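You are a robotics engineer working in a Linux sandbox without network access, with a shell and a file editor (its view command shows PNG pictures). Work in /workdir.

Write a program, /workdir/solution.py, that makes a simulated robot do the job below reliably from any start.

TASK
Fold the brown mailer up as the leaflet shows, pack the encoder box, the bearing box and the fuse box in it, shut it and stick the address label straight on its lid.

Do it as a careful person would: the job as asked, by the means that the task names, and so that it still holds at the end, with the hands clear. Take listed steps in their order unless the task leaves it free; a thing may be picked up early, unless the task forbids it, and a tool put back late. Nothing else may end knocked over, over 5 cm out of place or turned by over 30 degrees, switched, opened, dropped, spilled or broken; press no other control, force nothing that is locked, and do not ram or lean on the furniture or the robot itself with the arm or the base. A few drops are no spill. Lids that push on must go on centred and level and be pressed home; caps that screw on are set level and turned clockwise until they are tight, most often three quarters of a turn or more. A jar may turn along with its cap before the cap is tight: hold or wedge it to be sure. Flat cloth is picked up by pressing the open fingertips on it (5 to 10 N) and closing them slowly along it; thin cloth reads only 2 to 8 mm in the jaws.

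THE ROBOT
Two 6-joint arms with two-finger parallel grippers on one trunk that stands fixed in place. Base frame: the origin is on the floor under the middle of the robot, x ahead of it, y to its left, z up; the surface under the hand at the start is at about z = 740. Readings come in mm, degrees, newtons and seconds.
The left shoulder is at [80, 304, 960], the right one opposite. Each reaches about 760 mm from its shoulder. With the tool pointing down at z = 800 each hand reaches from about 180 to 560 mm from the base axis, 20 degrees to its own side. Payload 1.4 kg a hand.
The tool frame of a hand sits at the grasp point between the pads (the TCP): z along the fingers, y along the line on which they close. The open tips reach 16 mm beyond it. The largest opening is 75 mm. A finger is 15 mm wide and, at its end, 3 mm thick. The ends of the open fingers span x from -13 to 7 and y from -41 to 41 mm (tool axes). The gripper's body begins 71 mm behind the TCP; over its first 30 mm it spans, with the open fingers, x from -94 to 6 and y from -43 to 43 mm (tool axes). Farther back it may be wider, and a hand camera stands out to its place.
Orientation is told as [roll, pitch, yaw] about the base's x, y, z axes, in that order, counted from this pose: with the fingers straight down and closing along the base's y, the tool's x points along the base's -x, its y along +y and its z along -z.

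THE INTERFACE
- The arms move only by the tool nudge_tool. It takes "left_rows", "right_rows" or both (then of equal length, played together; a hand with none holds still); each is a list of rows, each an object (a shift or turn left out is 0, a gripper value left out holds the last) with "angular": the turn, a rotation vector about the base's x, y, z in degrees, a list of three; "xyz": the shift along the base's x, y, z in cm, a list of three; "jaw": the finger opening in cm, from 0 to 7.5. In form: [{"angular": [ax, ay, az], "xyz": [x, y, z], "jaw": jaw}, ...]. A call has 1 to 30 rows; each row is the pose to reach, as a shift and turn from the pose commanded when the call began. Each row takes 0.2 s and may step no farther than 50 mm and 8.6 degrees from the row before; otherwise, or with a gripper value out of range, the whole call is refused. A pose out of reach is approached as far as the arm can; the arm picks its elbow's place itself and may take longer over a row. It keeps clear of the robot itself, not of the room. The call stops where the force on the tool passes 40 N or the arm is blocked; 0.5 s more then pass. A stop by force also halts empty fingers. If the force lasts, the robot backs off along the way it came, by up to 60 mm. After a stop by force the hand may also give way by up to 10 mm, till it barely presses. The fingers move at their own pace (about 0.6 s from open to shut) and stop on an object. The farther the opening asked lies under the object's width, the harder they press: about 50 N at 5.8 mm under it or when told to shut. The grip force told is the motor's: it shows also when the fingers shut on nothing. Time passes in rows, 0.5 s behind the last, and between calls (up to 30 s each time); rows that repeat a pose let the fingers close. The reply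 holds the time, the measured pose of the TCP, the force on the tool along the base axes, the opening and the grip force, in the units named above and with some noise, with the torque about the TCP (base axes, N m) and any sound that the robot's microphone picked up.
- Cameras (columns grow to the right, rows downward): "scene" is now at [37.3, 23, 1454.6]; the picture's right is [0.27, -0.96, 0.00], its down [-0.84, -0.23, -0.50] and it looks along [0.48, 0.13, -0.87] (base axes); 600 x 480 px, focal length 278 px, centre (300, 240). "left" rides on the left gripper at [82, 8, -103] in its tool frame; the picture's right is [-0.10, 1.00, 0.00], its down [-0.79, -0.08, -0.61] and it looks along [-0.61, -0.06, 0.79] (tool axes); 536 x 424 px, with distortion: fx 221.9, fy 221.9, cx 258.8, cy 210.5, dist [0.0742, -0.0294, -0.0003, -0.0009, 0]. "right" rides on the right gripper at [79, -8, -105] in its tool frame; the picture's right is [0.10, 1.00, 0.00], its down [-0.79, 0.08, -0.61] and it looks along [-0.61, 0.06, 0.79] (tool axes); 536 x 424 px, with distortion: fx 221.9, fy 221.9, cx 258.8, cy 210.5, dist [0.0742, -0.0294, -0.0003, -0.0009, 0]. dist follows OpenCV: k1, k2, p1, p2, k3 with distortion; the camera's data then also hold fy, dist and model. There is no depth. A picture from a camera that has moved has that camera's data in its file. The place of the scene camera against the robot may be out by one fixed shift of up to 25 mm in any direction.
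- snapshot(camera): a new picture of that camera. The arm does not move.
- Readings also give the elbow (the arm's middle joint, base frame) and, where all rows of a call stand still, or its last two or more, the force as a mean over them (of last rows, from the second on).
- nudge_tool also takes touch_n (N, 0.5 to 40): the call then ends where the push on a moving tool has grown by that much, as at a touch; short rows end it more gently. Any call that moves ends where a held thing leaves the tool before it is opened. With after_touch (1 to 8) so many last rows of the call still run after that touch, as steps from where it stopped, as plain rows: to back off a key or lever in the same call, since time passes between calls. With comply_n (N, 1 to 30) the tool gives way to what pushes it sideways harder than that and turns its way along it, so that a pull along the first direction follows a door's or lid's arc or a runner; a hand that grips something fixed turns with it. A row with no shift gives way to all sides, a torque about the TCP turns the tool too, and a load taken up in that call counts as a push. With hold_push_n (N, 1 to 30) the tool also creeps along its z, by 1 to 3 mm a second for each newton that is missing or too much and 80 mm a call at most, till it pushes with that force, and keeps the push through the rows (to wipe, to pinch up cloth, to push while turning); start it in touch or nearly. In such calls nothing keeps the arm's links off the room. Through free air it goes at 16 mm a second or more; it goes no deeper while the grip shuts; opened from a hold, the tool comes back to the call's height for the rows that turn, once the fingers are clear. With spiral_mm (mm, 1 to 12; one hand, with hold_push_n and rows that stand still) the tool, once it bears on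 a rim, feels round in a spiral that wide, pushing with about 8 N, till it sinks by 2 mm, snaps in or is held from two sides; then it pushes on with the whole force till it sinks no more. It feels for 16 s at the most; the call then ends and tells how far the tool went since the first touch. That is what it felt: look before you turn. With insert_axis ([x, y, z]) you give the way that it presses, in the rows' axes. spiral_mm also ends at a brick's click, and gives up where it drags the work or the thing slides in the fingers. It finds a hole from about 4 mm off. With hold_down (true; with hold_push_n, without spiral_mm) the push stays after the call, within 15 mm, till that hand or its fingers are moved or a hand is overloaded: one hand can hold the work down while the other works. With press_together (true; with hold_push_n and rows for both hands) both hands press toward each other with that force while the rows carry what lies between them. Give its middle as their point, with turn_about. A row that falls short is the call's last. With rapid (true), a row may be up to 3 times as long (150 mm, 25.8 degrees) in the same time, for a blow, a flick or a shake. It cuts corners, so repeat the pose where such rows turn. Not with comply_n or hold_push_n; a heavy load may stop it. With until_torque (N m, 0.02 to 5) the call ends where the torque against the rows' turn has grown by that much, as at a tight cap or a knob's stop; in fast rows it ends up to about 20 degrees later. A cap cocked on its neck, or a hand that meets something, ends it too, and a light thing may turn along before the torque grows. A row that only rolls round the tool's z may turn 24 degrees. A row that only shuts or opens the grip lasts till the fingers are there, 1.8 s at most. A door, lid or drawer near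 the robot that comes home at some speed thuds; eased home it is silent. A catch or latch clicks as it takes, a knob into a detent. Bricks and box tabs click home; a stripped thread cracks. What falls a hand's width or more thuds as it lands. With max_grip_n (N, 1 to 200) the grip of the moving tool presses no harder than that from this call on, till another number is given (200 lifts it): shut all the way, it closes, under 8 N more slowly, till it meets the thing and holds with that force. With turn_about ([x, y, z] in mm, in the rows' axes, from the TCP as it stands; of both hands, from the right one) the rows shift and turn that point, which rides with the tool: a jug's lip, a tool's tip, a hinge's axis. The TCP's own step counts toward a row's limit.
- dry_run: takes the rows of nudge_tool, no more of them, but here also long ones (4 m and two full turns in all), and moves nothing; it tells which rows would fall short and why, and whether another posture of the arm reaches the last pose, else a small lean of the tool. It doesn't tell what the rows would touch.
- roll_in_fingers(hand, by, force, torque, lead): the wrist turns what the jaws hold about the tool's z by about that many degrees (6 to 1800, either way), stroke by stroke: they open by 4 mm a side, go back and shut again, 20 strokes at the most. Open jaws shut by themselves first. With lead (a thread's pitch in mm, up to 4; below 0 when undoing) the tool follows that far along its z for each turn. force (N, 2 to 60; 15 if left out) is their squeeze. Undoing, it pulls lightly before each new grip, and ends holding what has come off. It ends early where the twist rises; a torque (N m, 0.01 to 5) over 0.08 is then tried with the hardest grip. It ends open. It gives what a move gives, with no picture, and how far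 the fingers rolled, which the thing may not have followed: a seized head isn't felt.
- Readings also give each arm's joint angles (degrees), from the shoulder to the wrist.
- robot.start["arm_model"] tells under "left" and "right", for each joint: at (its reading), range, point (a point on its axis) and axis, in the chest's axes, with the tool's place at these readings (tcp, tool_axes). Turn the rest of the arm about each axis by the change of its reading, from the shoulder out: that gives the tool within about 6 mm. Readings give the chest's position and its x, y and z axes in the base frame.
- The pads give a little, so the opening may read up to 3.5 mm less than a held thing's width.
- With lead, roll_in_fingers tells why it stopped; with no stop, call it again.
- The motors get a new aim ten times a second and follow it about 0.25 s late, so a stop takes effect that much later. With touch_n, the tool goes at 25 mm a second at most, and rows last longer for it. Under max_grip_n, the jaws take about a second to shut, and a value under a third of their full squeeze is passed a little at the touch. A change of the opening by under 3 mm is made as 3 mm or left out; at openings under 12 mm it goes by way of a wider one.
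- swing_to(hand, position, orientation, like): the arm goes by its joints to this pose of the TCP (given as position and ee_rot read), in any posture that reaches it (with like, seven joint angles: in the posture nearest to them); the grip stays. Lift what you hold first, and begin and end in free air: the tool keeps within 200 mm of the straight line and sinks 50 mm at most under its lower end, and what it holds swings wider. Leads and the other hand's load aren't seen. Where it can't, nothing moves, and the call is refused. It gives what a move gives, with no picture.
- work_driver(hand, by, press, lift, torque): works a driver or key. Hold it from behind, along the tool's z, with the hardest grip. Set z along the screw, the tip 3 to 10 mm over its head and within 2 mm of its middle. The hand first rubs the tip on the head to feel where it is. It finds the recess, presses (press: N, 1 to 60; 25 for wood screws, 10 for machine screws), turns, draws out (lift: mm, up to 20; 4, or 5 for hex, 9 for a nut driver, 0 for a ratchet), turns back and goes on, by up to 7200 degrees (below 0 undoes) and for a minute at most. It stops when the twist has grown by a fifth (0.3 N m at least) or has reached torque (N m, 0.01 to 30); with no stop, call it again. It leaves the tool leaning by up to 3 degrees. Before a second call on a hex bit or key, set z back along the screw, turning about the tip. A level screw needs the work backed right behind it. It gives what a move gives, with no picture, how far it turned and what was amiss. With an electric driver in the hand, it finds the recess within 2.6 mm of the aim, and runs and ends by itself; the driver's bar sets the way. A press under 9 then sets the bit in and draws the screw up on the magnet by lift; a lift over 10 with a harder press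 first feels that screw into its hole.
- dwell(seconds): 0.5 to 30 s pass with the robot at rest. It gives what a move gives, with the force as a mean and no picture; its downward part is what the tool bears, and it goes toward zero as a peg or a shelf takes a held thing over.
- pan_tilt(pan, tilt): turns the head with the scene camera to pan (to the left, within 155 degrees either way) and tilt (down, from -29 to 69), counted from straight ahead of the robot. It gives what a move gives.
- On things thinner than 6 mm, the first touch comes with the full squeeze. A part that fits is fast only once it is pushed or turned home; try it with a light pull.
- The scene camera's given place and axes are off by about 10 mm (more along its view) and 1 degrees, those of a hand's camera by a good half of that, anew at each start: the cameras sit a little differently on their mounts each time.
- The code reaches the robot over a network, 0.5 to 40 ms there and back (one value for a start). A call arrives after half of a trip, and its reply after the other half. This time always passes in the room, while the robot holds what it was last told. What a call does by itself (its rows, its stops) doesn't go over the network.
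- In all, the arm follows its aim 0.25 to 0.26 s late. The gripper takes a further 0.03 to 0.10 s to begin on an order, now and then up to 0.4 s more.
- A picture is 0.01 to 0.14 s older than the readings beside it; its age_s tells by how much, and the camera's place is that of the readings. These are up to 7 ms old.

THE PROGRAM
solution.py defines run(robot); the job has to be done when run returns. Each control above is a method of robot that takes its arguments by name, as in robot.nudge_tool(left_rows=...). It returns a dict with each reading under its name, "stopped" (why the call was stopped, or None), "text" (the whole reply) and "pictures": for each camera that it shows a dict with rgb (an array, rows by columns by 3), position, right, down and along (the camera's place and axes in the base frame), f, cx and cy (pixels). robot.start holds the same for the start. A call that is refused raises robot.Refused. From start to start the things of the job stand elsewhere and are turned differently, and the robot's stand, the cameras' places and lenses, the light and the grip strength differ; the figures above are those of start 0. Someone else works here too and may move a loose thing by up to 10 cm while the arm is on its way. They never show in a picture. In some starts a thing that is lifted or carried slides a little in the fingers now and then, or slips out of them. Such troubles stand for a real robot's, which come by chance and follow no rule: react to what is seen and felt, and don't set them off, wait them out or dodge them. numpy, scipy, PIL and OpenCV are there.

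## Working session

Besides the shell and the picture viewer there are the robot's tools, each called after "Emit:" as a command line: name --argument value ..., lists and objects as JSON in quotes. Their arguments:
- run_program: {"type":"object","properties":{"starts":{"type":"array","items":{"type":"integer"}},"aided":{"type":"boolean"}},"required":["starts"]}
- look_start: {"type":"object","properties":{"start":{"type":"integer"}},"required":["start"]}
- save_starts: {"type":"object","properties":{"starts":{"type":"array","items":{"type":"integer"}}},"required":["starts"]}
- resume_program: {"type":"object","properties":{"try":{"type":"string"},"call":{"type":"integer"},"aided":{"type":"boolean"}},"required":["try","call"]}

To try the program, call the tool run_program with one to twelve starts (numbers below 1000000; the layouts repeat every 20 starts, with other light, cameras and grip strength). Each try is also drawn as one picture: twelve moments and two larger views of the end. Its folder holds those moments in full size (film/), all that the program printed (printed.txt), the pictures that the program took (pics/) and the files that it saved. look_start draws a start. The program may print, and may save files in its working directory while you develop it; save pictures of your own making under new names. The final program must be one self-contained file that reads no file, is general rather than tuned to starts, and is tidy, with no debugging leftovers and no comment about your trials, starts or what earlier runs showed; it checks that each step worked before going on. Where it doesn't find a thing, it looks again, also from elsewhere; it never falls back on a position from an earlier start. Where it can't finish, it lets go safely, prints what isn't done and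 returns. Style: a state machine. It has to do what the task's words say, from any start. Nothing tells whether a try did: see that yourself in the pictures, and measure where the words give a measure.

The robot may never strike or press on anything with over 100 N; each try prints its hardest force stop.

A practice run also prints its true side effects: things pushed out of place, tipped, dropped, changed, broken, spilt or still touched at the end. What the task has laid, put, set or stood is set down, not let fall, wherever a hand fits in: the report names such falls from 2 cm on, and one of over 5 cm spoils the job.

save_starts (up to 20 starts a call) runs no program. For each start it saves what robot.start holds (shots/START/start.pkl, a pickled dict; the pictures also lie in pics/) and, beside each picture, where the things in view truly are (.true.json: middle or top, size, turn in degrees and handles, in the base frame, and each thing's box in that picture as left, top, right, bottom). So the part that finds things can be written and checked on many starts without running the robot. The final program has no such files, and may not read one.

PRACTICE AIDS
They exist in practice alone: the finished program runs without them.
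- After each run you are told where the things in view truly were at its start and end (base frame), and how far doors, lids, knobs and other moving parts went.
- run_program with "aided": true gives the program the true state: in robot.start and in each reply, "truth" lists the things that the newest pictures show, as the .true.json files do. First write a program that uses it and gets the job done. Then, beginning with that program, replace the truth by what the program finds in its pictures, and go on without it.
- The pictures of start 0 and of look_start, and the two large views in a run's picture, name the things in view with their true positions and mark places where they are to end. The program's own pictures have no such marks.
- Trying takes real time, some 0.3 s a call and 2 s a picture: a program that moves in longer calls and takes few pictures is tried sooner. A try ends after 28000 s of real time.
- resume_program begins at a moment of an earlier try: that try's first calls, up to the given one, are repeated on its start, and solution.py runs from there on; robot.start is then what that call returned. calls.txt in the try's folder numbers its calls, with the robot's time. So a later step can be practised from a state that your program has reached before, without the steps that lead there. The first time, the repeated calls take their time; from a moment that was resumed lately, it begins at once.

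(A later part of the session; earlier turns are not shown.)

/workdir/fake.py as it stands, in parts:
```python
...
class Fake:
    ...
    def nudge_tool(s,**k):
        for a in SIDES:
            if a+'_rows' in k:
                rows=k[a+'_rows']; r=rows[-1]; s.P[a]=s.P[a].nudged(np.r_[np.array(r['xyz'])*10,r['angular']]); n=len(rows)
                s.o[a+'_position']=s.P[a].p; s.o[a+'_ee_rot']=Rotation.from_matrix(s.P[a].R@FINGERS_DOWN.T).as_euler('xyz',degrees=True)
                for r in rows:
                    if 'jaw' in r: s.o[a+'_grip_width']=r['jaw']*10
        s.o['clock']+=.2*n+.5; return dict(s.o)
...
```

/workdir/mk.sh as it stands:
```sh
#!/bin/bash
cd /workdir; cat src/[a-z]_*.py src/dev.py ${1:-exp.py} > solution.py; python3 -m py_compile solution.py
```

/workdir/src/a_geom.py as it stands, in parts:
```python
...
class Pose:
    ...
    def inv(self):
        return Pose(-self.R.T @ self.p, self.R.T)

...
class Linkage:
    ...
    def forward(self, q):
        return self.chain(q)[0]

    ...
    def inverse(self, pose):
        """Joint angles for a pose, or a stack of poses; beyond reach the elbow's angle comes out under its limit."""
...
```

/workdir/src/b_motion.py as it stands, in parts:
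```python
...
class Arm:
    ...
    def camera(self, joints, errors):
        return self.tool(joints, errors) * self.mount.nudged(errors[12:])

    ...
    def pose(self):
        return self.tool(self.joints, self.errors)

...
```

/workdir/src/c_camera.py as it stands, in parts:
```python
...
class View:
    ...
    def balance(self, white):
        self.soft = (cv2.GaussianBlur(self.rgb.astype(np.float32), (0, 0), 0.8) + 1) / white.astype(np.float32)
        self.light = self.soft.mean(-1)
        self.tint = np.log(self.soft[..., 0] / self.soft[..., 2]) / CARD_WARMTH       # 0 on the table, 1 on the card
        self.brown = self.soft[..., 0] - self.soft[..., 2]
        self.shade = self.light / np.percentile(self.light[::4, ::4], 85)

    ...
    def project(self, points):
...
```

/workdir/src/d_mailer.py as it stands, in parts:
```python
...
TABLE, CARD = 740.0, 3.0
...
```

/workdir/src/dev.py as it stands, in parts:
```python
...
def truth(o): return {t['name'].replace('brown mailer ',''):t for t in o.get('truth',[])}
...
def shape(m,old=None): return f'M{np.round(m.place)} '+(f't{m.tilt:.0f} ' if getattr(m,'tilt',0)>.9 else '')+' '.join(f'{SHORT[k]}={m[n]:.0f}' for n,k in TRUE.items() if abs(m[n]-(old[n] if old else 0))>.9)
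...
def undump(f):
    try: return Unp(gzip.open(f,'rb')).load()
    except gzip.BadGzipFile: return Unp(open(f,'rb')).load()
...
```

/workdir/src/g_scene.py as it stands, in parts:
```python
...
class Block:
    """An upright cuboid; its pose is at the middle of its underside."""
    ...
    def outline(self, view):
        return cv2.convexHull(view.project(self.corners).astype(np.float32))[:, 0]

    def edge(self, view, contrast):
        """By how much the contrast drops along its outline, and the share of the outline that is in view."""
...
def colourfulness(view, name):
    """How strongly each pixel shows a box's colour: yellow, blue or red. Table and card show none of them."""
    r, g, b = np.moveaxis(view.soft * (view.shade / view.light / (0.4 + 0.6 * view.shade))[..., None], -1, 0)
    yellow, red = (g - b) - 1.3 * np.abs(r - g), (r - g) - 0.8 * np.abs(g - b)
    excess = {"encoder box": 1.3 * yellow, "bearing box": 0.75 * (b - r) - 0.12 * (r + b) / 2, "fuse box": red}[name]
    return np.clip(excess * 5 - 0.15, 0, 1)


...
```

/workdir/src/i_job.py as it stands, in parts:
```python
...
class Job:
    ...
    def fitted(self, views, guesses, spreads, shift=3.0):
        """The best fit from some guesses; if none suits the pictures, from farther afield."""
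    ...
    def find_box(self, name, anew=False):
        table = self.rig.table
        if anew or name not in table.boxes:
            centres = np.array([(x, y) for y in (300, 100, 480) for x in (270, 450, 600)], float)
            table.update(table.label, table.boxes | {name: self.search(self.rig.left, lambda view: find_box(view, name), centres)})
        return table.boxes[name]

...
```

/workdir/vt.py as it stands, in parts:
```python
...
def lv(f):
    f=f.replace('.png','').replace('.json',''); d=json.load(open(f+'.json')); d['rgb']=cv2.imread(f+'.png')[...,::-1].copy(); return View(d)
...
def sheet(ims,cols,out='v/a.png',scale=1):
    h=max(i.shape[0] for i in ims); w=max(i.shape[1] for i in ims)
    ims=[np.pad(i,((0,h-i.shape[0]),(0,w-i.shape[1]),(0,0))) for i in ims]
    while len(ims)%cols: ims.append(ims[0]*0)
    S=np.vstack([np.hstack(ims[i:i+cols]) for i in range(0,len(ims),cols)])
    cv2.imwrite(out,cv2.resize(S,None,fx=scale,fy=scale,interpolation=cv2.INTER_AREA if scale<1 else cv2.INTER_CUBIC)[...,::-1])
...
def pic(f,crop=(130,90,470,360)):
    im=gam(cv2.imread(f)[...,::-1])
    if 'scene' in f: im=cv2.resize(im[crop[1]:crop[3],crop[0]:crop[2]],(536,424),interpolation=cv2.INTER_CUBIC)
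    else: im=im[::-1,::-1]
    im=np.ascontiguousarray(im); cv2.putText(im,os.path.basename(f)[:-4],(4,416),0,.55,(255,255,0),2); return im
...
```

Emit:
run_program --starts '[0,2,3,5,6,8]' --aided true

```text
start 0: the program ran to its end; ended at 87 s after 52 calls; force stops 0; side effects: encoder box is still touched; picture: runs/149_start0/film.png
truly, at the start (base frame, mm): brown mailer middle [333.0, 198.0, 741.0], turned -127.0 degrees; encoder box middle [566.0, 359.0, 748.0], turned -72.0 degrees; brown mailer inside top [337.0, 195.0, 743.0], turned -127.0 degrees; bearing box middle [263.0, 408.0, 748.0], turned 150.0 degrees; fuse box middle [409.0, 492.0, 748.0], turned -36.0 degrees; address label middle [480.0, -233.0, 815.0], turned -52.0 degrees; brown mailer left front ear middle [332.0, 331.0, 741.0], turned to -0.0 degrees (shut 90.0, open 0.0); brown mailer right inner wall middle [211.0, 35.0, 741.0], turned to -0.0 degrees (shut 90.0, open 0.0); brown mailer front wall middle [267.0, 247.0, 741.0], turned to -0.0 degrees (shut 90.0, open 0.0); brown mailer right wall top middle [234.0, 66.0, 741.0], turned to -0.0 degrees (shut 90.0, open 0.0); brown mailer left outer wall middle [409.0, 298.0, 741.0], turned to -0.0 degrees (shut 90.0, open 0.0); brown mailer right back ear middle [335.0, 65.0, 741.0], turned to 0.0 degrees (shut 90.0, open 0.0); brown mailer right outer wall middle [258.0, 98.0, 741.0], turned to -0.0 degrees (shut 90.0, open 0.0); brown mailer left wall top middle [432.0, 330.0, 741.0], turned to -0.0 degrees (shut 90.0, open 0.0); brown mailer left inner wall middle [456.0, 361.0, 741.0], turned to -0.0 degrees (shut 90.0, open 0.0); brown mailer right lid wing middle [402.0, 17.0, 741.0], turned to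 0.0 degrees (shut 90.0, open 0.0)
truly, at the end (base frame, mm): brown mailer middle [333.0, 198.0, 741.0], turned -127.0 degrees; encoder box middle [572.0, 358.0, 748.0], turned -72.0 degrees; brown mailer inside top [337.0, 195.0, 743.0], turned -127.0 degrees; bearing box middle [293.0, 493.0, 748.0], turned -141.0 degrees; fuse box middle [409.0, 492.0, 748.0], turned -36.0 degrees; address label middle [480.0, -233.0, 815.0], turned -52.0 degrees; brown mailer left inner wall middle [456.0, 361.0, 741.0], turned to -0.0 degrees (shut 90.0, open 0.0); brown mailer left wall top middle [432.0, 330.0, 741.0], turned to -0.0 degrees (shut 90.0, open 0.0); brown mailer left back ear middle [462.0, 233.0, 741.0], turned to 0.0 degrees (shut 90.0, open 0.0); brown mailer left outer wall middle [409.0, 298.0, 741.0], turned to -0.0 degrees (shut 90.0, open 0.0); brown mailer left lid wing middle [526.0, 183.0, 741.0], turned to 0.0 degrees (shut 90.0, open 0.0); power bank middle [730.0, 470.0, 748.0], turned -10.0 degrees; brown mailer left front ear middle [332.0, 331.0, 741.0], turned to -0.0 degrees (shut 90.0, open 0.0); brown mailer back wall middle [400.0, 148.0, 741.0], turned to -0.0 degrees (shut 90.0, open 0.0); brown mailer lid middle [465.0, 99.0, 741.0], turned to -0.0 degrees (shut 90.0, open 0.0); usb stick middle [850.0, 410.0, 744.0], turned -60.0 degrees
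truly, parts that move: brown mailer left front ear turns from 90 (shut) to 0 (open) degrees: -0 at the start, -0 to -0 on the way, -0 at the end; brown mailer right inner wall turns from 90 (shut) to 0 (open) degrees: -0 at the start, -0 to -0 on the way, -0 at the end; brown mailer front wall turns from 90 (shut) to 0 (open) degrees: -0 at the start, -0 to -0 on the way, -0 at the end; brown mailer right wall top turns from 90 (shut) to 0 (open) degrees: -0 at the start, -0 to -0 on the way, -0 at the end; brown mailer left outer wall turns from 90 (shut) to 0 (open) degrees: -0 at the start, -0 to -0 on the way, -0 at the end; brown mailer right back ear turns from 90 (shut) to 0 (open) degrees: 0 at the start, 0 to 0 on the way, 0 at the end; brown mailer right outer wall turns from 90 (shut) to 0 (open) degrees: -0 at the start, -0 to -0 on the way, -0 at the end; brown mailer left wall top turns from 90 (shut) to 0 (open) degrees: -0 at the start, -0 to -0 on the way, -0 at the end
TROUBLE clear the left hand holds 32 mm instead of 46 to 55
END clear 0 0 t=87 M[ 333.  198. -127.]

start 2: the program ran to its end; ended at 409 s after 230 calls; force stops 0; side effects: none; picture: runs/149_start2/film.png
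truly, at the start (base frame, mm): brown mailer middle [479.0, -148.0, 741.0], turned -97.0 degrees; encoder box middle [666.0, 289.0, 748.0], turned -157.0 degrees; brown mailer inside top [483.0, -149.0, 743.0], turned -97.0 degrees; bearing box middle [454.0, 398.0, 748.0], turned 180.0 degrees; fuse box middle [482.0, 261.0, 748.0], turned -129.0 degrees; address label middle [633.0, -437.0, 815.0], turned -56.0 degrees; brown mailer front wall middle [397.0, -138.0, 741.0], turned to -0.0 degrees (shut 90.0, open 0.0); brown mailer right front ear middle [386.0, -243.0, 741.0], turned to -0.0 degrees (shut 90.0, open 0.0); brown mailer right outer wall middle [464.0, -272.0, 741.0], turned to -0.0 degrees (shut 90.0, open 0.0); brown mailer left front ear middle [411.0, -34.0, 741.0], turned to -0.0 degrees (shut 90.0, open 0.0); brown mailer right wall top middle [459.0, -312.0, 741.0], turned to -0.0 degrees (shut 90.0, open 0.0); brown mailer left inner wall middle [504.0, 54.0, 741.0], turned to -0.0 degrees (shut 90.0, open 0.0); brown mailer left outer wall middle [494.0, -24.0, 741.0], turned to -0.0 degrees (shut 90.0, open 0.0); brown mailer right inner wall middle [455.0, -351.0, 741.0], turned to -0.0 degrees (shut 90.0, open 0.0); brown mailer back wall middle [562.0, -158.0, 741.0], turned to -0.0 degrees (shut 90.0, open 0.0); brown mailer right back ear middle [547.0, -263.0, 741.0], turned to 0.0 degrees (shut 90.0, open 0.0)
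truly, at the end (base frame, mm): brown mailer middle [435.0, 45.0, 741.0], turned -91.0 degrees; encoder box middle [395.0, 496.0, 748.0], turned -150.0 degrees; brown mailer inside top [439.0, 45.0, 743.0], turned -91.0 degrees; bearing box middle [503.0, 513.0, 748.0], turned -154.0 degrees; fuse box middle [548.0, 437.0, 748.0], turned -164.0 degrees; address label middle [633.0, -437.0, 815.0], turned -56.0 degrees; brown mailer left front ear middle [372.0, 152.0, 771.0], turned to 7.0 degrees (shut 90.0, open 0.0); brown mailer right lid wing middle [552.0, -60.0, 832.0], turned to 0.4 degrees (shut 90.0, open 0.0); brown mailer right front ear middle [366.0, -59.0, 770.0], turned to 0.0 degrees (shut 90.0, open 0.0); brown mailer left lid wing middle [556.0, 146.0, 832.0], turned to 0.1 degrees (shut 90.0, open 0.0); brown mailer left back ear middle [493.0, 142.0, 779.0], turned to 51.4 degrees (shut 90.0, open 0.0); brown mailer right back ear middle [502.0, -61.0, 769.0], turned to 0.0 degrees (shut 90.0, open 0.0); brown mailer tuck flap middle [595.0, 42.0, 899.0], turned to 17.4 degrees (shut 90.0, open 0.0); brown mailer right outer wall middle [433.0, -80.0, 742.0], turned to 0.6 degrees (shut 90.0, open 0.0); brown mailer left outer wall middle [437.0, 170.0, 742.0], turned to 0.1 degrees (shut 90.0, open 0.0); brown mailer right wall top middle [432.0, -120.0, 742.0], turned to -0.0 degrees (shut 90.0, open 0.0)
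truly, parts that move: brown mailer front wall turns from 90 (shut) to 0 (open) degrees: -0 at the start, -0 to 109 on the way, 53.6 at the end; brown mailer right front ear turns from 90 (shut) to 0 (open) degrees: -0 at the start, -0.1 to 0.1 on the way, 0 at the end; brown mailer right outer wall turns from 90 (shut) to 0 (open) degrees: -0 at the start, -0 to 0.7 on the way, 0.6 at the end; brown mailer left front ear turns from 90 (shut) to 0 (open) degrees: -0 at the start, -0 to 19.5 on the way, 7 at the end; brown mailer right wall top turns from 90 (shut) to 0 (open) degrees: -0 at the start, -0.1 to -0 on the way, -0 at the end; brown mailer left inner wall turns from 90 (shut) to 0 (open) degrees: -0 at the start, -0.1 to 27.6 on the way, 8.4 at the end; brown mailer left outer wall turns from 90 (shut) to 0 (open) degrees: -0 at the start, -0.1 to 0.6 on the way, 0.1 at the end; brown mailer right inner wall turns from 90 (shut) to 0 (open) degrees: -0 at the start, -0 to 0.2 on the way, 0 at the end
TROUBLE fold4 failed to turn the left ears in
END fold 4 0 t=409 M[435.  45. -91.] F=54 B=51 T=17 Li=8 Lfe=7 Lbe=51

start 3: the program ran to its end; ended at 138 s after 80 calls; force stops 1, the hardest at 40 N; side effects: parcel right front ear is still touched; picture: runs/149_start3/film.png
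truly, at the start (base frame, mm): brown mailer middle [342.0, -99.0, 741.0], turned -97.0 degrees; encoder box middle [274.0, 132.0, 748.0], turned -60.0 degrees; brown mailer inside top [346.0, -99.0, 743.0], turned -97.0 degrees; bearing box middle [374.0, 250.0, 748.0], turned -123.0 degrees; fuse box middle [269.0, 295.0, 748.0], turned -156.0 degrees; address label middle [376.0, -446.0, 815.0], turned -115.0 degrees; brown mailer left inner wall middle [367.0, 104.0, 741.0], turned to -0.0 degrees (shut 90.0, open 0.0); brown mailer left wall top middle [362.0, 65.0, 741.0], turned to -0.0 degrees (shut 90.0, open 0.0); brown mailer left outer wall middle [358.0, 26.0, 741.0], turned to -0.0 degrees (shut 90.0, open 0.0); brown mailer left front ear middle [274.0, 16.0, 741.0], turned to -0.0 degrees (shut 90.0, open 0.0); brown mailer front wall middle [260.0, -88.0, 741.0], turned to -0.0 degrees (shut 90.0, open 0.0); brown mailer left back ear middle [436.0, -4.0, 741.0], turned to 0.0 degrees (shut 90.0, open 0.0); brown mailer right front ear middle [249.0, -193.0, 741.0], turned to -0.0 degrees (shut 90.0, open 0.0); brown mailer right outer wall middle [327.0, -223.0, 741.0], turned to -0.0 degrees (shut 90.0, open 0.0); brown mailer right wall top middle [322.0, -262.0, 741.0], turned to -0.0 degrees (shut 90.0, open 0.0); brown mailer back wall middle [425.0, -109.0, 741.0], turned to -0.0 degrees (shut 90.0, open 0.0)
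truly, at the end (base frame, mm): brown mailer middle [369.0, -4.0, 742.0], turned -35.0 degrees; brown mailer inside top [372.0, 0.0, 743.0], turned -35.0 degrees; bearing box middle [482.0, 479.0, 748.0], turned -157.0 degrees; address label middle [376.0, -446.0, 815.0], turned -115.0 degrees; brown mailer right front ear middle [410.0, -130.0, 741.0], turned to -0.0 degrees (shut 90.0, open 0.0); brown mailer lid middle [463.0, 132.0, 742.0], turned to 0.0 degrees (shut 90.0, open 0.0); brown mailer tuck flap middle [507.0, 196.0, 742.0], turned to 0.3 degrees (shut 90.0, open 0.0); brown mailer back wall middle [417.0, 65.0, 742.0], turned to -0.0 degrees (shut 90.0, open 0.0); brown mailer right outer wall middle [473.0, -74.0, 742.0], turned to 0.0 degrees (shut 90.0, open 0.0); brown mailer left lid wing middle [377.0, 189.0, 742.0], turned to 0.1 degrees (shut 90.0, open 0.0); brown mailer front wall middle [323.0, -72.0, 742.0], turned to 0.0 degrees (shut 90.0, open 0.0); brown mailer right lid wing middle [547.0, 72.0, 742.0], turned to 0.3 degrees (shut 90.0, open 0.0); brown mailer right wall top middle [505.0, -97.0, 742.0], turned to -0.0 degrees (shut 90.0, open 0.0); brown mailer right inner wall middle [537.0, -119.0, 742.0], turned to 0.0 degrees (shut 90.0, open 0.0); brown mailer left back ear middle [329.0, 123.0, 742.0], turned to 0.2 degrees (shut 90.0, open 0.0); brown mailer right back ear middle [502.0, 4.0, 742.0], turned to 0.1 degrees (shut 90.0, open 0.0)
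truly, parts that move: brown mailer left inner wall turns from 90 (shut) to 0 (open) degrees: -0 at the start, -0 to -0 on the way, 0 at the end; brown mailer left wall top turns from 90 (shut) to 0 (open) degrees: -0 at the start, -0 to -0 on the way, -0 at the end; brown mailer left outer wall turns from 90 (shut) to 0 (open) degrees: -0 at the start, -0 to -0 on the way, 0 at the end; brown mailer left front ear turns from 90 (shut) to 0 (open) degrees: -0 at the start, -0 to 0.1 on the way, 0.1 at the end; brown mailer front wall turns from 90 (shut) to 0 (open) degrees: -0 at the start, -0 to -0 on the way, 0 at the end; brown mailer left back ear turns from 90 (shut) to 0 (open) degrees: 0 at the start, 0 to 0.2 on the way, 0.2 at the end; brown mailer right front ear turns from 90 (shut) to 0 (open) degrees: -0 at the start, -0.1 to 0.1 on the way, -0 at the end; brown mailer right outer wall turns from 90 (shut) to 0 (open) degrees: -0 at the start, -0 to -0 on the way, 0 at the end
TROUBLE centre a move was cut short (stopped in row 3 (right hand): the force on the tool passed its limit at 40 N (the readings are from after the stop); the commanded pose is now the measured one)
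END centre 0 0 t=138 M[369.  -4. -35.]

start 5: the program ran to its end; ended at 118 s after 70 calls; force stops 1, the hardest at 40 N; side effects: parcel right front ear is still touched; picture: runs/149_start5/film.png
truly, at the start (base frame, mm): brown mailer middle [372.0, -97.0, 741.0], turned -54.0 degrees; encoder box middle [285.0, 295.0, 748.0], turned -30.0 degrees; brown mailer inside top [375.0, -94.0, 743.0], turned -54.0 degrees; bearing box middle [401.0, 200.0, 748.0], turned -115.0 degrees; fuse box middle [505.0, 299.0, 748.0], turned 177.0 degrees; address label middle [378.0, -456.0, 815.0], turned -86.0 degrees; brown mailer right front ear middle [367.0, -230.0, 741.0], turned to -0.0 degrees (shut 90.0, open 0.0); brown mailer front wall middle [305.0, -145.0, 741.0], turned to -0.0 degrees (shut 90.0, open 0.0); brown mailer right outer wall middle [445.0, -198.0, 741.0], turned to -0.0 degrees (shut 90.0, open 0.0); brown mailer right wall top middle [468.0, -231.0, 741.0], turned to -0.0 degrees (shut 90.0, open 0.0); brown mailer left lid wing middle [444.0, 82.0, 741.0], turned to 0.0 degrees (shut 90.0, open 0.0); brown mailer right back ear middle [499.0, -135.0, 741.0], turned to 0.0 degrees (shut 90.0, open 0.0); brown mailer left back ear middle [377.0, 36.0, 741.0], turned to 0.0 degrees (shut 90.0, open 0.0); brown mailer left inner wall middle [254.0, 69.0, 741.0], turned to -0.0 degrees (shut 90.0, open 0.0); brown mailer back wall middle [440.0, -48.0, 741.0], turned to -0.0 degrees (shut 90.0, open 0.0); brown mailer right inner wall middle [490.0, -262.0, 741.0], turned to -0.0 degrees (shut 90.0, open 0.0)
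truly, at the end (base frame, mm): brown mailer middle [378.0, -81.0, 741.0], turned -47.0 degrees; encoder box middle [399.0, 508.0, 748.0], turned 32.0 degrees; brown mailer inside top [381.0, -79.0, 743.0], turned -47.0 degrees; bearing box middle [503.0, 521.0, 748.0], turned -153.0 degrees; fuse box middle [292.0, 491.0, 748.0], turned -140.0 degrees; address label middle [378.0, -456.0, 815.0], turned -86.0 degrees; brown mailer right front ear middle [390.0, -214.0, 741.0], turned to 0.0 degrees (shut 90.0, open 0.0); brown mailer tuck flap middle [555.0, 84.0, 742.0], turned to 0.0 degrees (shut 90.0, open 0.0); brown mailer lid middle [498.0, 31.0, 741.0], turned to -0.0 degrees (shut 90.0, open 0.0); brown mailer right outer wall middle [463.0, -173.0, 742.0], turned to 0.0 degrees (shut 90.0, open 0.0); brown mailer front wall middle [317.0, -138.0, 741.0], turned to 0.0 degrees (shut 90.0, open 0.0); brown mailer right wall top middle [490.0, -202.0, 742.0], turned to 0.0 degrees (shut 90.0, open 0.0); brown mailer right lid wing middle [567.0, -46.0, 742.0], turned to 0.1 degrees (shut 90.0, open 0.0); brown mailer right inner wall middle [517.0, -230.0, 742.0], turned to 0.0 degrees (shut 90.0, open 0.0); brown mailer left lid wing middle [426.0, 105.0, 742.0], turned to 0.1 degrees (shut 90.0, open 0.0); brown mailer back wall middle [439.0, -25.0, 741.0], turned to -0.0 degrees (shut 90.0, open 0.0)
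truly, parts that move: brown mailer right front ear turns from 90 (shut) to 0 (open) degrees: -0 at the start, -0.1 to -0 on the way, 0 at the end; brown mailer front wall turns from 90 (shut) to 0 (open) degrees: -0 at the start, -0 to -0 on the way, 0 at the end; brown mailer right outer wall turns from 90 (shut) to 0 (open) degrees: -0 at the start, -0 to -0 on the way, 0 at the end; brown mailer right wall top turns from 90 (shut) to 0 (open) degrees: -0 at the start, -0 to -0 on the way, 0 at the end; brown mailer left lid wing turns from 90 (shut) to 0 (open) degrees: 0 at the start, 0 to 0.1 on the way, 0.1 at the end; brown mailer right back ear turns from 90 (shut) to 0 (open) degrees: 0 at the start, 0 to 0 on the way, 0 at the end; brown mailer left back ear turns from 90 (shut) to 0 (open) degrees: 0 at the start, 0 to 0 on the way, 0 at the end; brown mailer left inner wall turns from 90 (shut) to 0 (open) degrees: -0 at the start, -0 to -0 on the way, -0 at the end
TROUBLE centre a move was cut short (stopped in row 3 (right hand): the force on the tool passed its limit at 40 N (the readings are from after the stop); the commanded pose is now the measured one)
END centre 0 0 t=118 M[378. -81. -47.]

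start 6: the program ran to its end; ended at 70 s after 42 calls; force stops 0; side effects: fuse box is still touched; picture: runs/149_start6/film.png
truly, at the start (base frame, mm): brown mailer middle [438.0, -82.0, 741.0], turned 167.0 degrees; encoder box middle [616.0, 113.0, 748.0], turned -177.0 degrees; brown mailer inside top [437.0, -86.0, 743.0], turned 167.0 degrees; bearing box middle [374.0, 143.0, 748.0], turned -168.0 degrees; fuse box middle [271.0, 299.0, 748.0], turned 92.0 degrees; address label middle [411.0, -498.0, 815.0], turned -108.0 degrees; brown mailer right front ear middle [354.0, 21.0, 741.0], turned to -0.0 degrees (shut 90.0, open 0.0); brown mailer right back ear middle [317.0, -138.0, 741.0], turned to 0.0 degrees (shut 90.0, open 0.0); brown mailer right lid wing middle [301.0, -218.0, 741.0], turned to 0.0 degrees (shut 90.0, open 0.0); brown mailer right outer wall middle [316.0, -54.0, 741.0], turned to -0.0 degrees (shut 90.0, open 0.0); brown mailer right wall top middle [278.0, -45.0, 741.0], turned to -0.0 degrees (shut 90.0, open 0.0); brown mailer right inner wall middle [240.0, -36.0, 741.0], turned to -0.0 degrees (shut 90.0, open 0.0); brown mailer front wall middle [457.0, -2.0, 741.0], turned to -0.0 degrees (shut 90.0, open 0.0); brown mailer back wall middle [419.0, -163.0, 741.0], turned to -0.0 degrees (shut 90.0, open 0.0); brown mailer lid middle [401.0, -243.0, 741.0], turned to -0.0 degrees (shut 90.0, open 0.0); brown mailer tuck flap middle [384.0, -318.0, 741.0], turned to -0.0 degrees (shut 90.0, open 0.0)
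truly, at the end (base frame, mm): brown mailer middle [438.0, -82.0, 741.0], turned 167.0 degrees; encoder box middle [616.0, 113.0, 748.0], turned -177.0 degrees; brown mailer inside top [437.0, -86.0, 743.0], turned 167.0 degrees; bearing box middle [374.0, 143.0, 748.0], turned -168.0 degrees; fuse box middle [278.0, 298.0, 761.0], turned 92.0 degrees; address label middle [411.0, -498.0, 815.0], turned -108.0 degrees; label feeder middle [456.0, -512.0, 777.0], turned -108.0 degrees; brown mailer right front ear middle [354.0, 21.0, 741.0], turned to -0.0 degrees (shut 90.0, open 0.0); brown mailer tuck flap middle [384.0, -318.0, 741.0], turned to -0.0 degrees (shut 90.0, open 0.0); brown mailer right inner wall middle [240.0, -36.0, 741.0], turned to -0.0 degrees (shut 90.0, open 0.0); brown mailer right wall top middle [278.0, -45.0, 741.0], turned to -0.0 degrees (shut 90.0, open 0.0); brown mailer front wall middle [457.0, -2.0, 741.0], turned to -0.0 degrees (shut 90.0, open 0.0); brown mailer right outer wall middle [316.0, -54.0, 741.0], turned to -0.0 degrees (shut 90.0, open 0.0); brown mailer right lid wing middle [301.0, -218.0, 741.0], turned to 0.0 degrees (shut 90.0, open 0.0); brown mailer lid middle [401.0, -243.0, 741.0], turned to -0.0 degrees (shut 90.0, open 0.0); brown mailer left lid wing middle [502.0, -264.0, 741.0], turned to 0.0 degrees (shut 90.0, open 0.0)
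truly, parts that move: brown mailer right front ear turns from 90 (shut) to 0 (open) degrees: -0 at the start, -0 to -0 on the way, -0 at the end; brown mailer right back ear turns from 90 (shut) to 0 (open) degrees: 0 at the start, 0 to 0 on the way, 0 at the end; brown mailer right lid wing turns from 90 (shut) to 0 (open) degrees: 0 at the start, 0 to 0 on the way, 0 at the end; brown mailer right outer wall turns from 90 (shut) to 0 (open) degrees: -0 at the start, -0 to -0 on the way, -0 at the end; brown mailer right wall top turns from 90 (shut) to 0 (open) degrees: -0 at the start, -0 to -0 on the way, -0 at the end; brown mailer right inner wall turns from 90 (shut) to 0 (open) degrees: -0 at the start, -0 to -0 on the way, -0 at the end; brown mailer front wall turns from 90 (shut) to 0 (open) degrees: -0 at the start, -0 to -0 on the way, -0 at the end; brown mailer back wall turns from 90 (shut) to 0 (open) degrees: -0 at the start, -0 to -0 on the way, -0 at the end
TROUBLE clear the left hand holds 29 mm instead of 36 to 45
END clear 0 0 t=70 M[438. -82. 167.]

start 8: the program ran to its end; ended at 92 s after 57 calls; force stops 0; side effects: none; picture: runs/149_start8/film.png
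truly, at the start (base frame, mm): brown mailer middle [494.0, 6.0, 741.0], turned 116.0 degrees; encoder box middle [477.0, 416.0, 748.0], turned 19.0 degrees; brown mailer inside top [491.0, 4.0, 743.0], turned 116.0 degrees; bearing box middle [465.0, 257.0, 748.0], turned 20.0 degrees; fuse box middle [589.0, 306.0, 748.0], turned 149.0 degrees; address label middle [405.0, -310.0, 815.0], turned -86.0 degrees; label feeder middle [452.0, -307.0, 777.0], turned -86.0 degrees; brown mailer left lid wing middle [392.0, -158.0, 741.0], turned to 0.0 degrees (shut 90.0, open 0.0); brown mailer left back ear middle [466.0, -124.0, 741.0], turned to 0.0 degrees (shut 90.0, open 0.0); brown mailer left inner wall middle [582.0, -178.0, 741.0], turned to -0.0 degrees (shut 90.0, open 0.0); brown mailer tuck flap middle [276.0, -98.0, 741.0], turned to -0.0 degrees (shut 90.0, open 0.0); brown mailer left wall top middle [565.0, -143.0, 741.0], turned to -0.0 degrees (shut 90.0, open 0.0); brown mailer right inner wall middle [406.0, 190.0, 741.0], turned to -0.0 degrees (shut 90.0, open 0.0)
truly, at the end (base frame, mm): brown mailer middle [494.0, 6.0, 741.0], turned 116.0 degrees; encoder box middle [356.0, 500.0, 748.0], turned 34.0 degrees; brown mailer inside top [491.0, 4.0, 743.0], turned 116.0 degrees; bearing box middle [465.0, 257.0, 748.0], turned 20.0 degrees; fuse box middle [523.0, 378.0, 748.0], turned 169.0 degrees; address label middle [405.0, -310.0, 815.0], turned -86.0 degrees; label feeder middle [452.0, -307.0, 777.0], turned -86.0 degrees; brown mailer right inner wall middle [406.0, 190.0, 741.0], turned to -0.0 degrees (shut 90.0, open 0.0); brown mailer left lid wing middle [392.0, -158.0, 741.0], turned to 0.0 degrees (shut 90.0, open 0.0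)
truly, parts that move: brown mailer left lid wing turns from 90 (shut) to 0 (open) degrees: 0 at the start, 0 to 0 on the way, 0 at the end; brown mailer left back ear turns from 90 (shut) to 0 (open) degrees: 0 at the start, 0 to 0 on the way, 0 at the end; brown mailer left inner wall turns from 90 (shut) to 0 (open) degrees: -0 at the start, -0 to -0 on the way, -0 at the end; brown mailer tuck flap turns from 90 (shut) to 0 (open) degrees: -0 at the start, -0 to -0 on the way, -0 at the end; brown mailer left wall top turns from 90 (shut) to 0 (open) degrees: -0 at the start, -0 to -0 on the way, -0 at the end; brown mailer right inner wall turns from 90 (shut) to 0 (open) degrees: -0 at the start, -0 to -0 on the way, -0 at the end; brown mailer back wall turns from 90 (shut) to 0 (open) degrees: -0 at the start, -0 to -0 on the way, -0 at the end; brown mailer right back ear turns from 90 (shut) to 0 (open) degrees: 0 at the start, 0 to 0 on the way, 0 at the end
TROUBLE clear the left hand holds 0 mm instead of 36 to 45
END clear 0 0 t=92 M[494.   6. 116.]
```

```bash
cd /workdir && for s in 0 6 8; do echo "--- $s"; sed -n '/== clear/,$p' runs/149_start$s/log.txt | cut -c1-170; done; echo; sed -n '/== clear/,/== centre/p' runs/148_start0/log.txt | cut -c1-170 | tail -12
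```

```text
--- 0
== clear  call 36 t=58 real=94 M[ 333.  198. -127.] 
   box 38_left bearing box (array([265.9, 410.1, 150. ]), np.float32(0.61)) ([263.0, 408.0, 748.0], 150.0, 0)
 [40] take_box: l[-123,-184,2] e[3,-2,-1] w67.8  |l 
 [41] take_box: l[-124,-183,1] e[2,-2,-1] w54.1  |l 
 [42] take_box: l[-127,-180,2] e[-1,1,0] w47.7  |l 
 [43] take_box: l[-130,-177,46] e[-4,4,-1] w47.7  |l 
 [45] leave_box: l[-213,-208,3] e[-1,0,4] w47.7  |l 
 [46] leave_box: l[-215,-208,53] e[-3,1,-1] w63.7  |l 
   box 48_left encoder box (array([556.5, 362.9, 109. ]), np.float32(0.42)) ([566.0, 359.0, 748.0], -72.0, 0)
 [50] take_box: l[-258,77,15] e[5,-3,13] w71.7  |l 
 [51] take_box: l[-264,84,14] e[-1,4,12] w57.6  |l 
 [52] take_box: l[-268,86,14] e[-5,6,12] w32.0  |l 
!! TROUBLE clear the left hand holds 32 mm instead of 46 to 55
END clear 0 0 t=87 M[ 333.  198. -127.] 
--- 6
== clear  call 36 t=56 real=90 M[438. -82. 167.] 
   box 38_left fuse box (array([266.5, 302.7,  91.9]), np.float32(0.78)) ([271.0, 299.0, 748.0], 92.0, 0)
 [40] take_box: l[253,-331,2] e[3,2,0] w62.1  |l 
 [41] take_box: l[250,-332,2] e[0,1,0] w48.1  |l 
 [42] take_box: l[248,-333,3] e[-2,0,1] w29.0  |l 
!! TROUBLE clear the left hand holds 29 mm instead of 36 to 45
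END clear 0 0 t=70 M[438. -82. 167.] 
--- 8
== clear  call 36 t=58 real=90 M[494.   6. 116.] 
   box 38_left encoder box (array([434.3, 444.8,  25.6]), np.float32(0.82)) ([437.0, 453.0, 748.0], 26.0, 0)
   box 40_left encoder box (array([434.8, 444.8,  25.6]), np.float32(0.76)) ([437.0, 453.0, 748.0], 26.0, 0)
 [42] take_box: l[426,-140,3] e[0,1,1] w72.1  |l 
 [43] take_box: l[426,-143,5] e[-1,-1,3] w58.1  |l 
 [44] take_box: l[426,-143,5] e[0,-2,3] w51.7  |l 
 [45] take_box: l[426,-143,47] e[-1,-2,0] w51.7  |l 
 [47] leave_box: l[504,-89,7] e[-2,1,8] w51.7  |l 
 [48] leave_box: l[505,-91,54] e[-1,-1,0] w67.7  |l 
   box 50_left fuse box (array([585. , 296.7, 148.9]), np.float32(0.75)) ([589.0, 306.0, 748.0], 149.0, 0)
 [52] take_box: l[228,-214,2] e[-1,1,0] w61.5  |l 
 [53] take_box: l[228,-214,3] e[-1,0,1] w47.6  |l 
 [54] take_box: l[228,-214,3] e[-1,1,1] w41.5  |l 
 [55] take_box: l[228,-216,47] e[0,-1,0] w41.5  |l 
   STOP 56 stopped in row 7 (left hand): the held thing left the tool; the commanded pose is now the measured one
!! TROUBLE clear the left hand holds 0 mm instead of 36 to 45
END clear 0 0 t=92 M[494.   6. 116.] 

 [42] take_box: l[-126,-181,2] e[0,0,0] w47.7  |l 
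 [43] take_box: l[-130,-177,46] e[-4,4,-1] w47.7  |l 
 [45] leave_box: l[-213,-208,2] e[-1,1,3] w47.7  |l 
 [46] leave_box: l[-214,-208,53] e[-3,1,-1] w63.7  |l 
   box 48_left encoder box (array([561.8, 362.9, 110. ]), np.float32(0.48)) ([566.0, 359.0, 748.0], -72.0, 0)
 [50] take_box: l[-271,90,10] e[-5,6,8] w72.0  |l 
 [51] take_box: l[-264,84,-2] e[1,0,-4] w57.9  |l 
 [52] take_box: l[-263,83,-3] e[2,-1,-5] w51.8  |l 
 [53] take_box: l[-265,86,43] e[1,2,-4] w51.8  |l 
 [55] leave_box: l[-323,-257,0] e[3,0,1] w51.8  |l 
 [56] leave_box: l[-329,-255,53] e[-3,1,-1] w67.8  |l 
== centre  call 56 t=97 real=125 M[ 333.  198. -127.] 
```

```bash
cd /workdir && cat vt.py && ls runs/149_start6 runs/149_start6/pics runs/149_start6/film | head -80 && sed -n 36,44p runs/149_start6/calls.txt | cut -c1-250
```

```text
from solution import *
import json,time,sys
def lv(f):
    f=f.replace('.png','').replace('.json',''); d=json.load(open(f+'.json')); d['rgb']=cv2.imread(f+'.png')[...,::-1].copy(); return View(d)
def last(k=-1): return sorted(glob.glob('/workdir/runs/*'))[k]
def sheet(ims,cols,out='v/a.png',scale=1):
    h=max(i.shape[0] for i in ims); w=max(i.shape[1] for i in ims)
    ims=[np.pad(i,((0,h-i.shape[0]),(0,w-i.shape[1]),(0,0))) for i in ims]
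    while len(ims)%cols: ims.append(ims[0]*0)
    S=np.vstack([np.hstack(ims[i:i+cols]) for i in range(0,len(ims),cols)])
    cv2.imwrite(out,cv2.resize(S,None,fx=scale,fy=scale,interpolation=cv2.INTER_AREA if scale<1 else cv2.INTER_CUBIC)[...,::-1])
def gam(i,g=.7): return (255*(i/255.)**g).astype('u1')
def pic(f,crop=(130,90,470,360)):
    im=gam(cv2.imread(f)[...,::-1])
    if 'scene' in f: im=cv2.resize(im[crop[1]:crop[3],crop[0]:crop[2]],(536,424),interpolation=cv2.INTER_CUBIC)
    else: im=im[::-1,::-1]
    im=np.ascontiguousarray(im); cv2.putText(im,os.path.basename(f)[:-4],(4,416),0,.55,(255,255,0),2); return im
if __name__=='__main__':
    # vt.py run from to [cols] [scale]
    a=sys.argv; d=last() if a[1]=='.' else glob.glob(f'/workdir/runs/{a[1]}*')[0]
    fs=[f for f in sorted(glob.glob(d+'/pics/*.png'),key=lambda f:int(os.path.basename(f).split('_')[0])) if int(a[2])<=int(os.path.basename(f).split('_')[0])<=int(a[3])]
    print(len(fs)); sheet([pic(f) for f in fs],int(a[4]) if len(a)>4 else 3,scale=float(a[5]) if len(a)>5 else .8)
def tru(s):
    o={}
    for c in('left','right','scene'):
        d=json.load(open(f'/workdir/shots/{s}/pics/000_{c}.true.json')); o.update({t['name']:t for t in d['things']})
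    return o
runs/149_start6:
calls.txt
ck_36_clear.pkl
ck_3_calibrate.pkl
cks.txt
film
film.png
fit_35.pkl
fit_4.pkl
log.txt
pics
printed.txt
solution.py

runs/149_start6/film:
00_0s.png
01_4s.png
02_12s.png
03_18s.png
04_25s.png
05_38s.png
06_44s.png
07_56s.png
08_56s.png
09_59s.png
10_70s.png
11_70s.png

runs/149_start6/pics:
000_left.json
000_left.png
000_right.json
000_right.png
000_scene.json
000_scene.png
003_scene.json
003_scene.png
004_scene.json
004_scene.png
006_left.json
006_left.png
009_left.json
009_left.png
011_left.json
011_left.png
014_left.json
014_left.png
016_left.json
016_left.png
019_left.json
019_left.png
021_left.json
021_left.png
025_right.json
025_right.png
028_right.json
028_right.png
030_right.json
030_right.png
033_right.json
033_right.png
035_right.json
035_right.png
038_right.json
038_right.png
040_right.json
040_right.png
043_scene.json
043_scene.png
044_scene.json
044_scene.png
047_left.json
047_left.png
36 58.8 s snapshot
37 64.7 s nudge_tool
38 64.7 s snapshot
39 65.9 s nudge_tool
40 67.2 s nudge_tool
41 68.7 s nudge_tool
42 70.1 s nudge_tool
```

```bash
cd /workdir && cat >> vt.py <<'EOF'
def picmap(d):
    """call number -> picture file, by the order of the snapshots"""
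    fs=sorted(glob.glob(d+'/pics/*.png'),key=lambda f:(int(os.path.basename(f).split('_')[0]),f))
    calls=[ln.split() for ln in open(d+'/calls.txt')]; sn=[int(c[0]) for c in calls if c[3]=='snapshot']
    return dict(zip(sn[::-1],fs[::-1]))
def rd(r): return glob.glob(f'/workdir/runs/{r.split("_")[0]}_start{r.split("_")[1]}')[0]
EOF
cat > t17.py <<'EOF'
from vt import *
ims=[]
for r,c in (('149_0',48),('148_0',48),('149_6',38)):
    d=rd(r); f=picmap(d)[c]; print(f); ims.append(pic(f))
f=sorted(glob.glob(rd('149_6')+'/film/*'))[-1]; im=cv2.imread(f)[...,::-1]; print(im.shape); ims.append(cv2.resize(im,(536,424)))
sheet(ims,2)
EOF
python3 t17.py
```

```text
/workdir/runs/149_start0/pics/059_left.png
/workdir/runs/148_start0/pics/059_left.png
/workdir/runs/149_start6/pics/047_left.png
(400, 640, 3)
```

View /workdir/v/a.png

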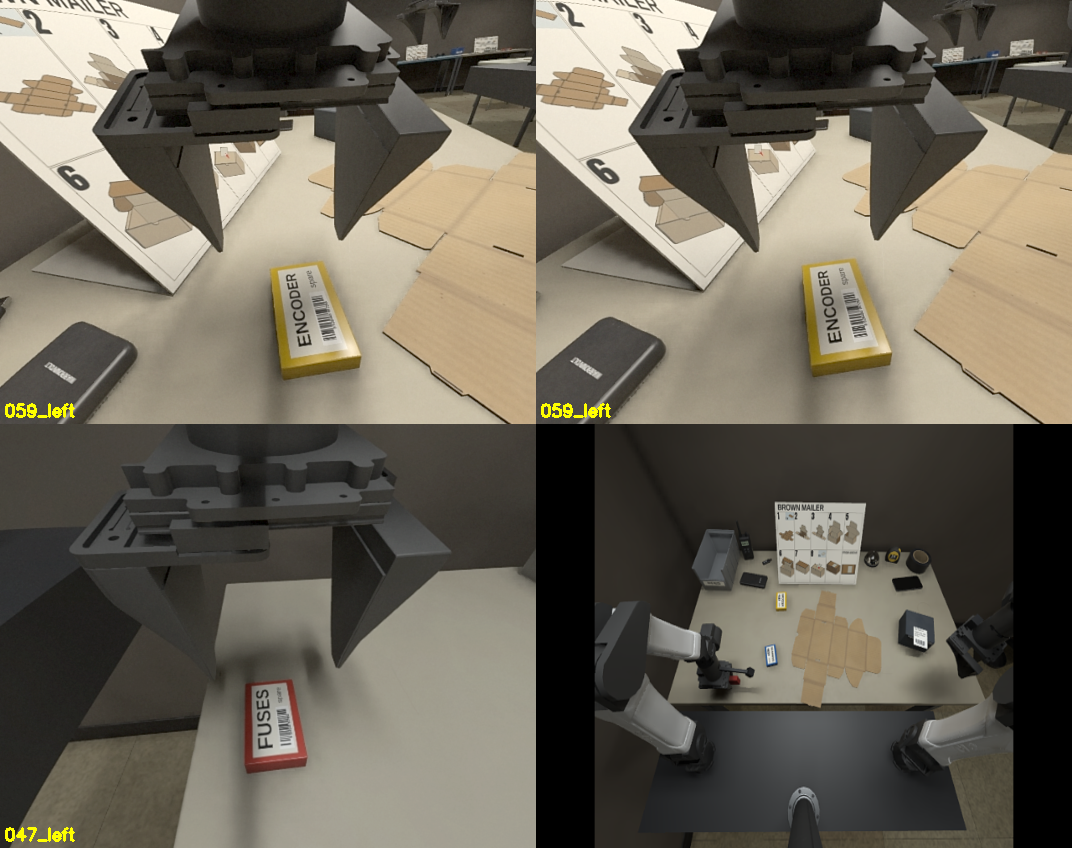

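```bash
cd /workdir && cat >> vt.py <<'EOF'
def job_at(d,c):
    fs=[(int(os.path.basename(f).split('_')[1]),f) for f in glob.glob(d+'/ck_*.pkl')]; return undump(max(x for x in fs if x[0]<=c)[1])
def hand_view(d,c,job):
    f=picmap(d)[c]; v=lv(f); side='left' if 'left' in f else 'right'; arm=job.rig.arms[side]; v.balance(arm.white)
    arm.q=arm.link.inverse(v.pose*arm.mount.inv()); arm.command=arm.link.forward(arm.q); v.pose=arm.camera(arm.joints,arm.errors); return v,arm
EOF
cat > t17.py <<'EOF'
from vt import *
ims=[]
for r,c,n in (('149_0',48,'encoder box'),('149_0',38,'bearing box'),('149_6',38,'fuse box'),('149_8',40,'encoder box'),('149_8',50,'fuse box'),('148_0',48,'encoder box')):
    d=rd(r); job,T=job_at(d,c); v,arm=hand_view(d,c,job); b=find_box(v,n); con=colourfulness(v,n)
    out=[]
    for dz in (-16,-12,-8,-4,0,4,8,12,16):
        p=v.pose.p+(b.pose.p+Z*16-v.pose.p)*(v.pose.p[2]-TABLE-16-dz)/(v.pose.p[2]-TABLE-16)
        bb=Block(b.size,[*p[:2],b.place[2]],TABLE+dz).fitted(v,con,4); out.append(f'{dz}:{bb.edge(v,con)[0]:.2f}@{bb.place[:2].round()}')
    print(r,c,b.place,T[n]['centre'],' '.join(out))
    im=cv2.resize(np.dstack([con*255]*3).astype('u1')//2+v.rgb//2,None,fx=3,fy=3,interpolation=cv2.INTER_CUBIC)
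    cv2.polylines(im,[((b.outline(v)+.5)*3).astype('i4')],True,(0,255,0)); x,y=(v.project(b.pose.p)*3).astype(int); ims.append(im[max(y-220,0):y+220,x-180:x+180][::-1,::-1])
sheet(ims,3)
EOF
python3 t17.py
```

```text
149_0 48 [555.8 361.2 108.7] [566.0, 359.0, 748.0] -16:0.53@[557. 355.] -12:0.75@[556. 356.] -8:0.70@[557. 358.] -4:0.53@[557. 360.] 0:0.42@[556. 361.] 4:0.41@[555. 363.] 8:0.40@[555. 364.] 12:0.39@[554. 366.] 16:0.39@[554. 367.]
149_0 38 [266.2 409.6 150. ] [263.0, 408.0, 748.0] -16:0.31@[272. 407.] -12:0.36@[270. 407.] -8:0.52@[268. 408.] -4:0.65@[267. 409.] 0:0.60@[266. 410.] 4:0.43@[266. 410.] 8:0.36@[262. 412.] 12:0.34@[260. 412.] 16:0.33@[258. 413.]
149_6 38 [267.6 302.2  91.5] [271.0, 299.0, 748.0] -16:0.42@[265. 307.] -12:0.42@[265. 312.] -8:0.43@[266. 309.] -4:0.56@[267. 304.] 0:0.82@[268. 302.] 4:0.83@[267. 301.] 8:0.67@[268. 299.] 12:0.46@[268. 298.] 16:0.44@[266. 297.]
149_8 40 [435.3 445.7  25.8] [477.0, 416.0, 748.0] -16:0.40@[451. 448.] -12:0.41@[447. 447.] -8:0.41@[441. 451.] -4:0.53@[438. 445.] 0:0.74@[435. 446.] 4:0.78@[434. 445.] 8:0.68@[432. 445.] 12:0.48@[431. 445.] 16:0.45@[429. 446.]
149_8 50 [585.5 295.8 148.7] [589.0, 306.0, 748.0] -16:0.37@[594. 292.] -12:0.31@[590. 289.] -8:0.38@[589. 291.] -4:0.60@[587. 294.] 0:0.77@[586. 296.] 4:0.71@[584. 297.] 8:0.59@[582. 298.] 12:0.44@[581. 301.] 16:0.41@[577. 299.]
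148_0 48 [560.5 361.  109.1] [566.0, 359.0, 748.0] -16:0.41@[562. 354.] -12:0.60@[561. 356.] -8:0.78@[561. 358.] -4:0.66@[561. 359.] 0:0.49@[560. 361.] 4:0.44@[559. 362.] 8:0.42@[559. 364.] 12:0.42@[558. 366.] 16:0.37@[565. 370.]
```

View /workdir/v/a.png

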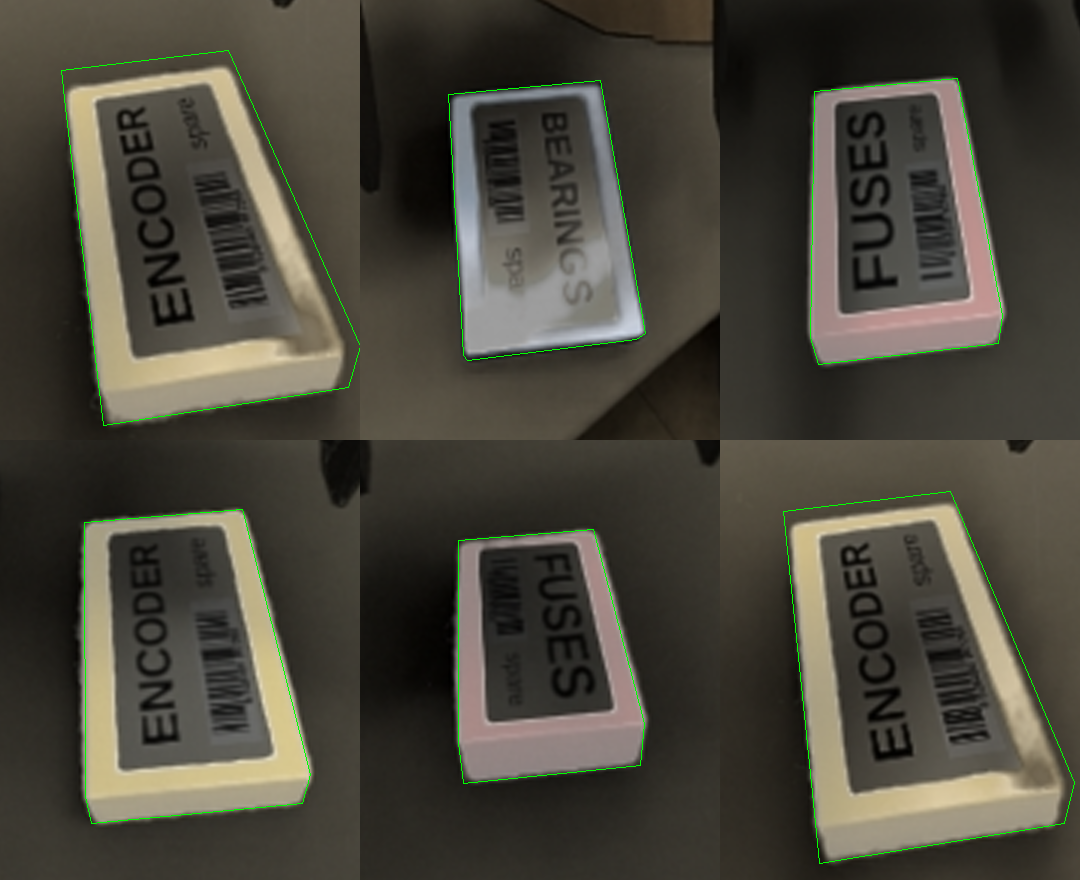

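```bash
cd /workdir && python3 -c "
import cv2
im=cv2.imread('runs/149_start6/film.png'); print(im.shape); h,w=im.shape[:2]; cv2.imwrite('v/a.png',im[int(h*.55):])"
```

```text
(1000, 1280, 3)
```

View /workdir/v/a.png

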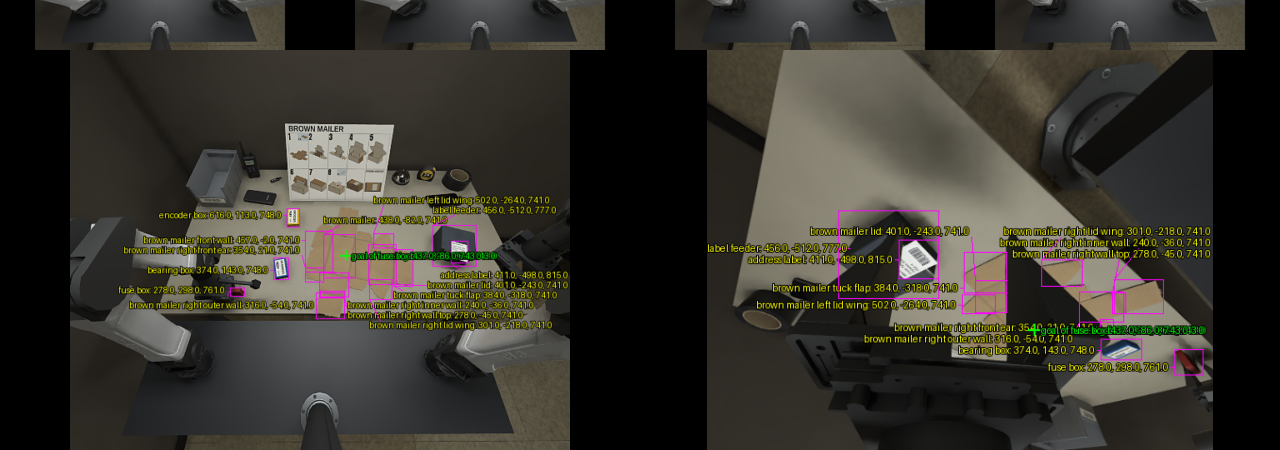

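```bash
cd /workdir && cat > exp.py <<'EOF'
def run(robot):
    robot.snapshot(camera='left')
    for w in (55,48,48):
        o=robot.nudge_tool(left_rows=[{'jaw':w/10}]*2); robot.snapshot(camera='left'); t=truth(o).get('fuse box'); print(o['left_grip_width'],o['left_position'],o['left_ee_rot'],t and (t['centre'],t['yaw'],t['tilt']))
    o=robot.nudge_tool(left_rows=[{'jaw':0}]*4,max_grip_n=15); o=robot.snapshot(camera='left'); t=truth(o).get('fuse box'); print(o['left_grip_width'],t and (t['centre'],t['yaw'],t['tilt']))
EOF
./mk.sh
```

```text
(no output)
```

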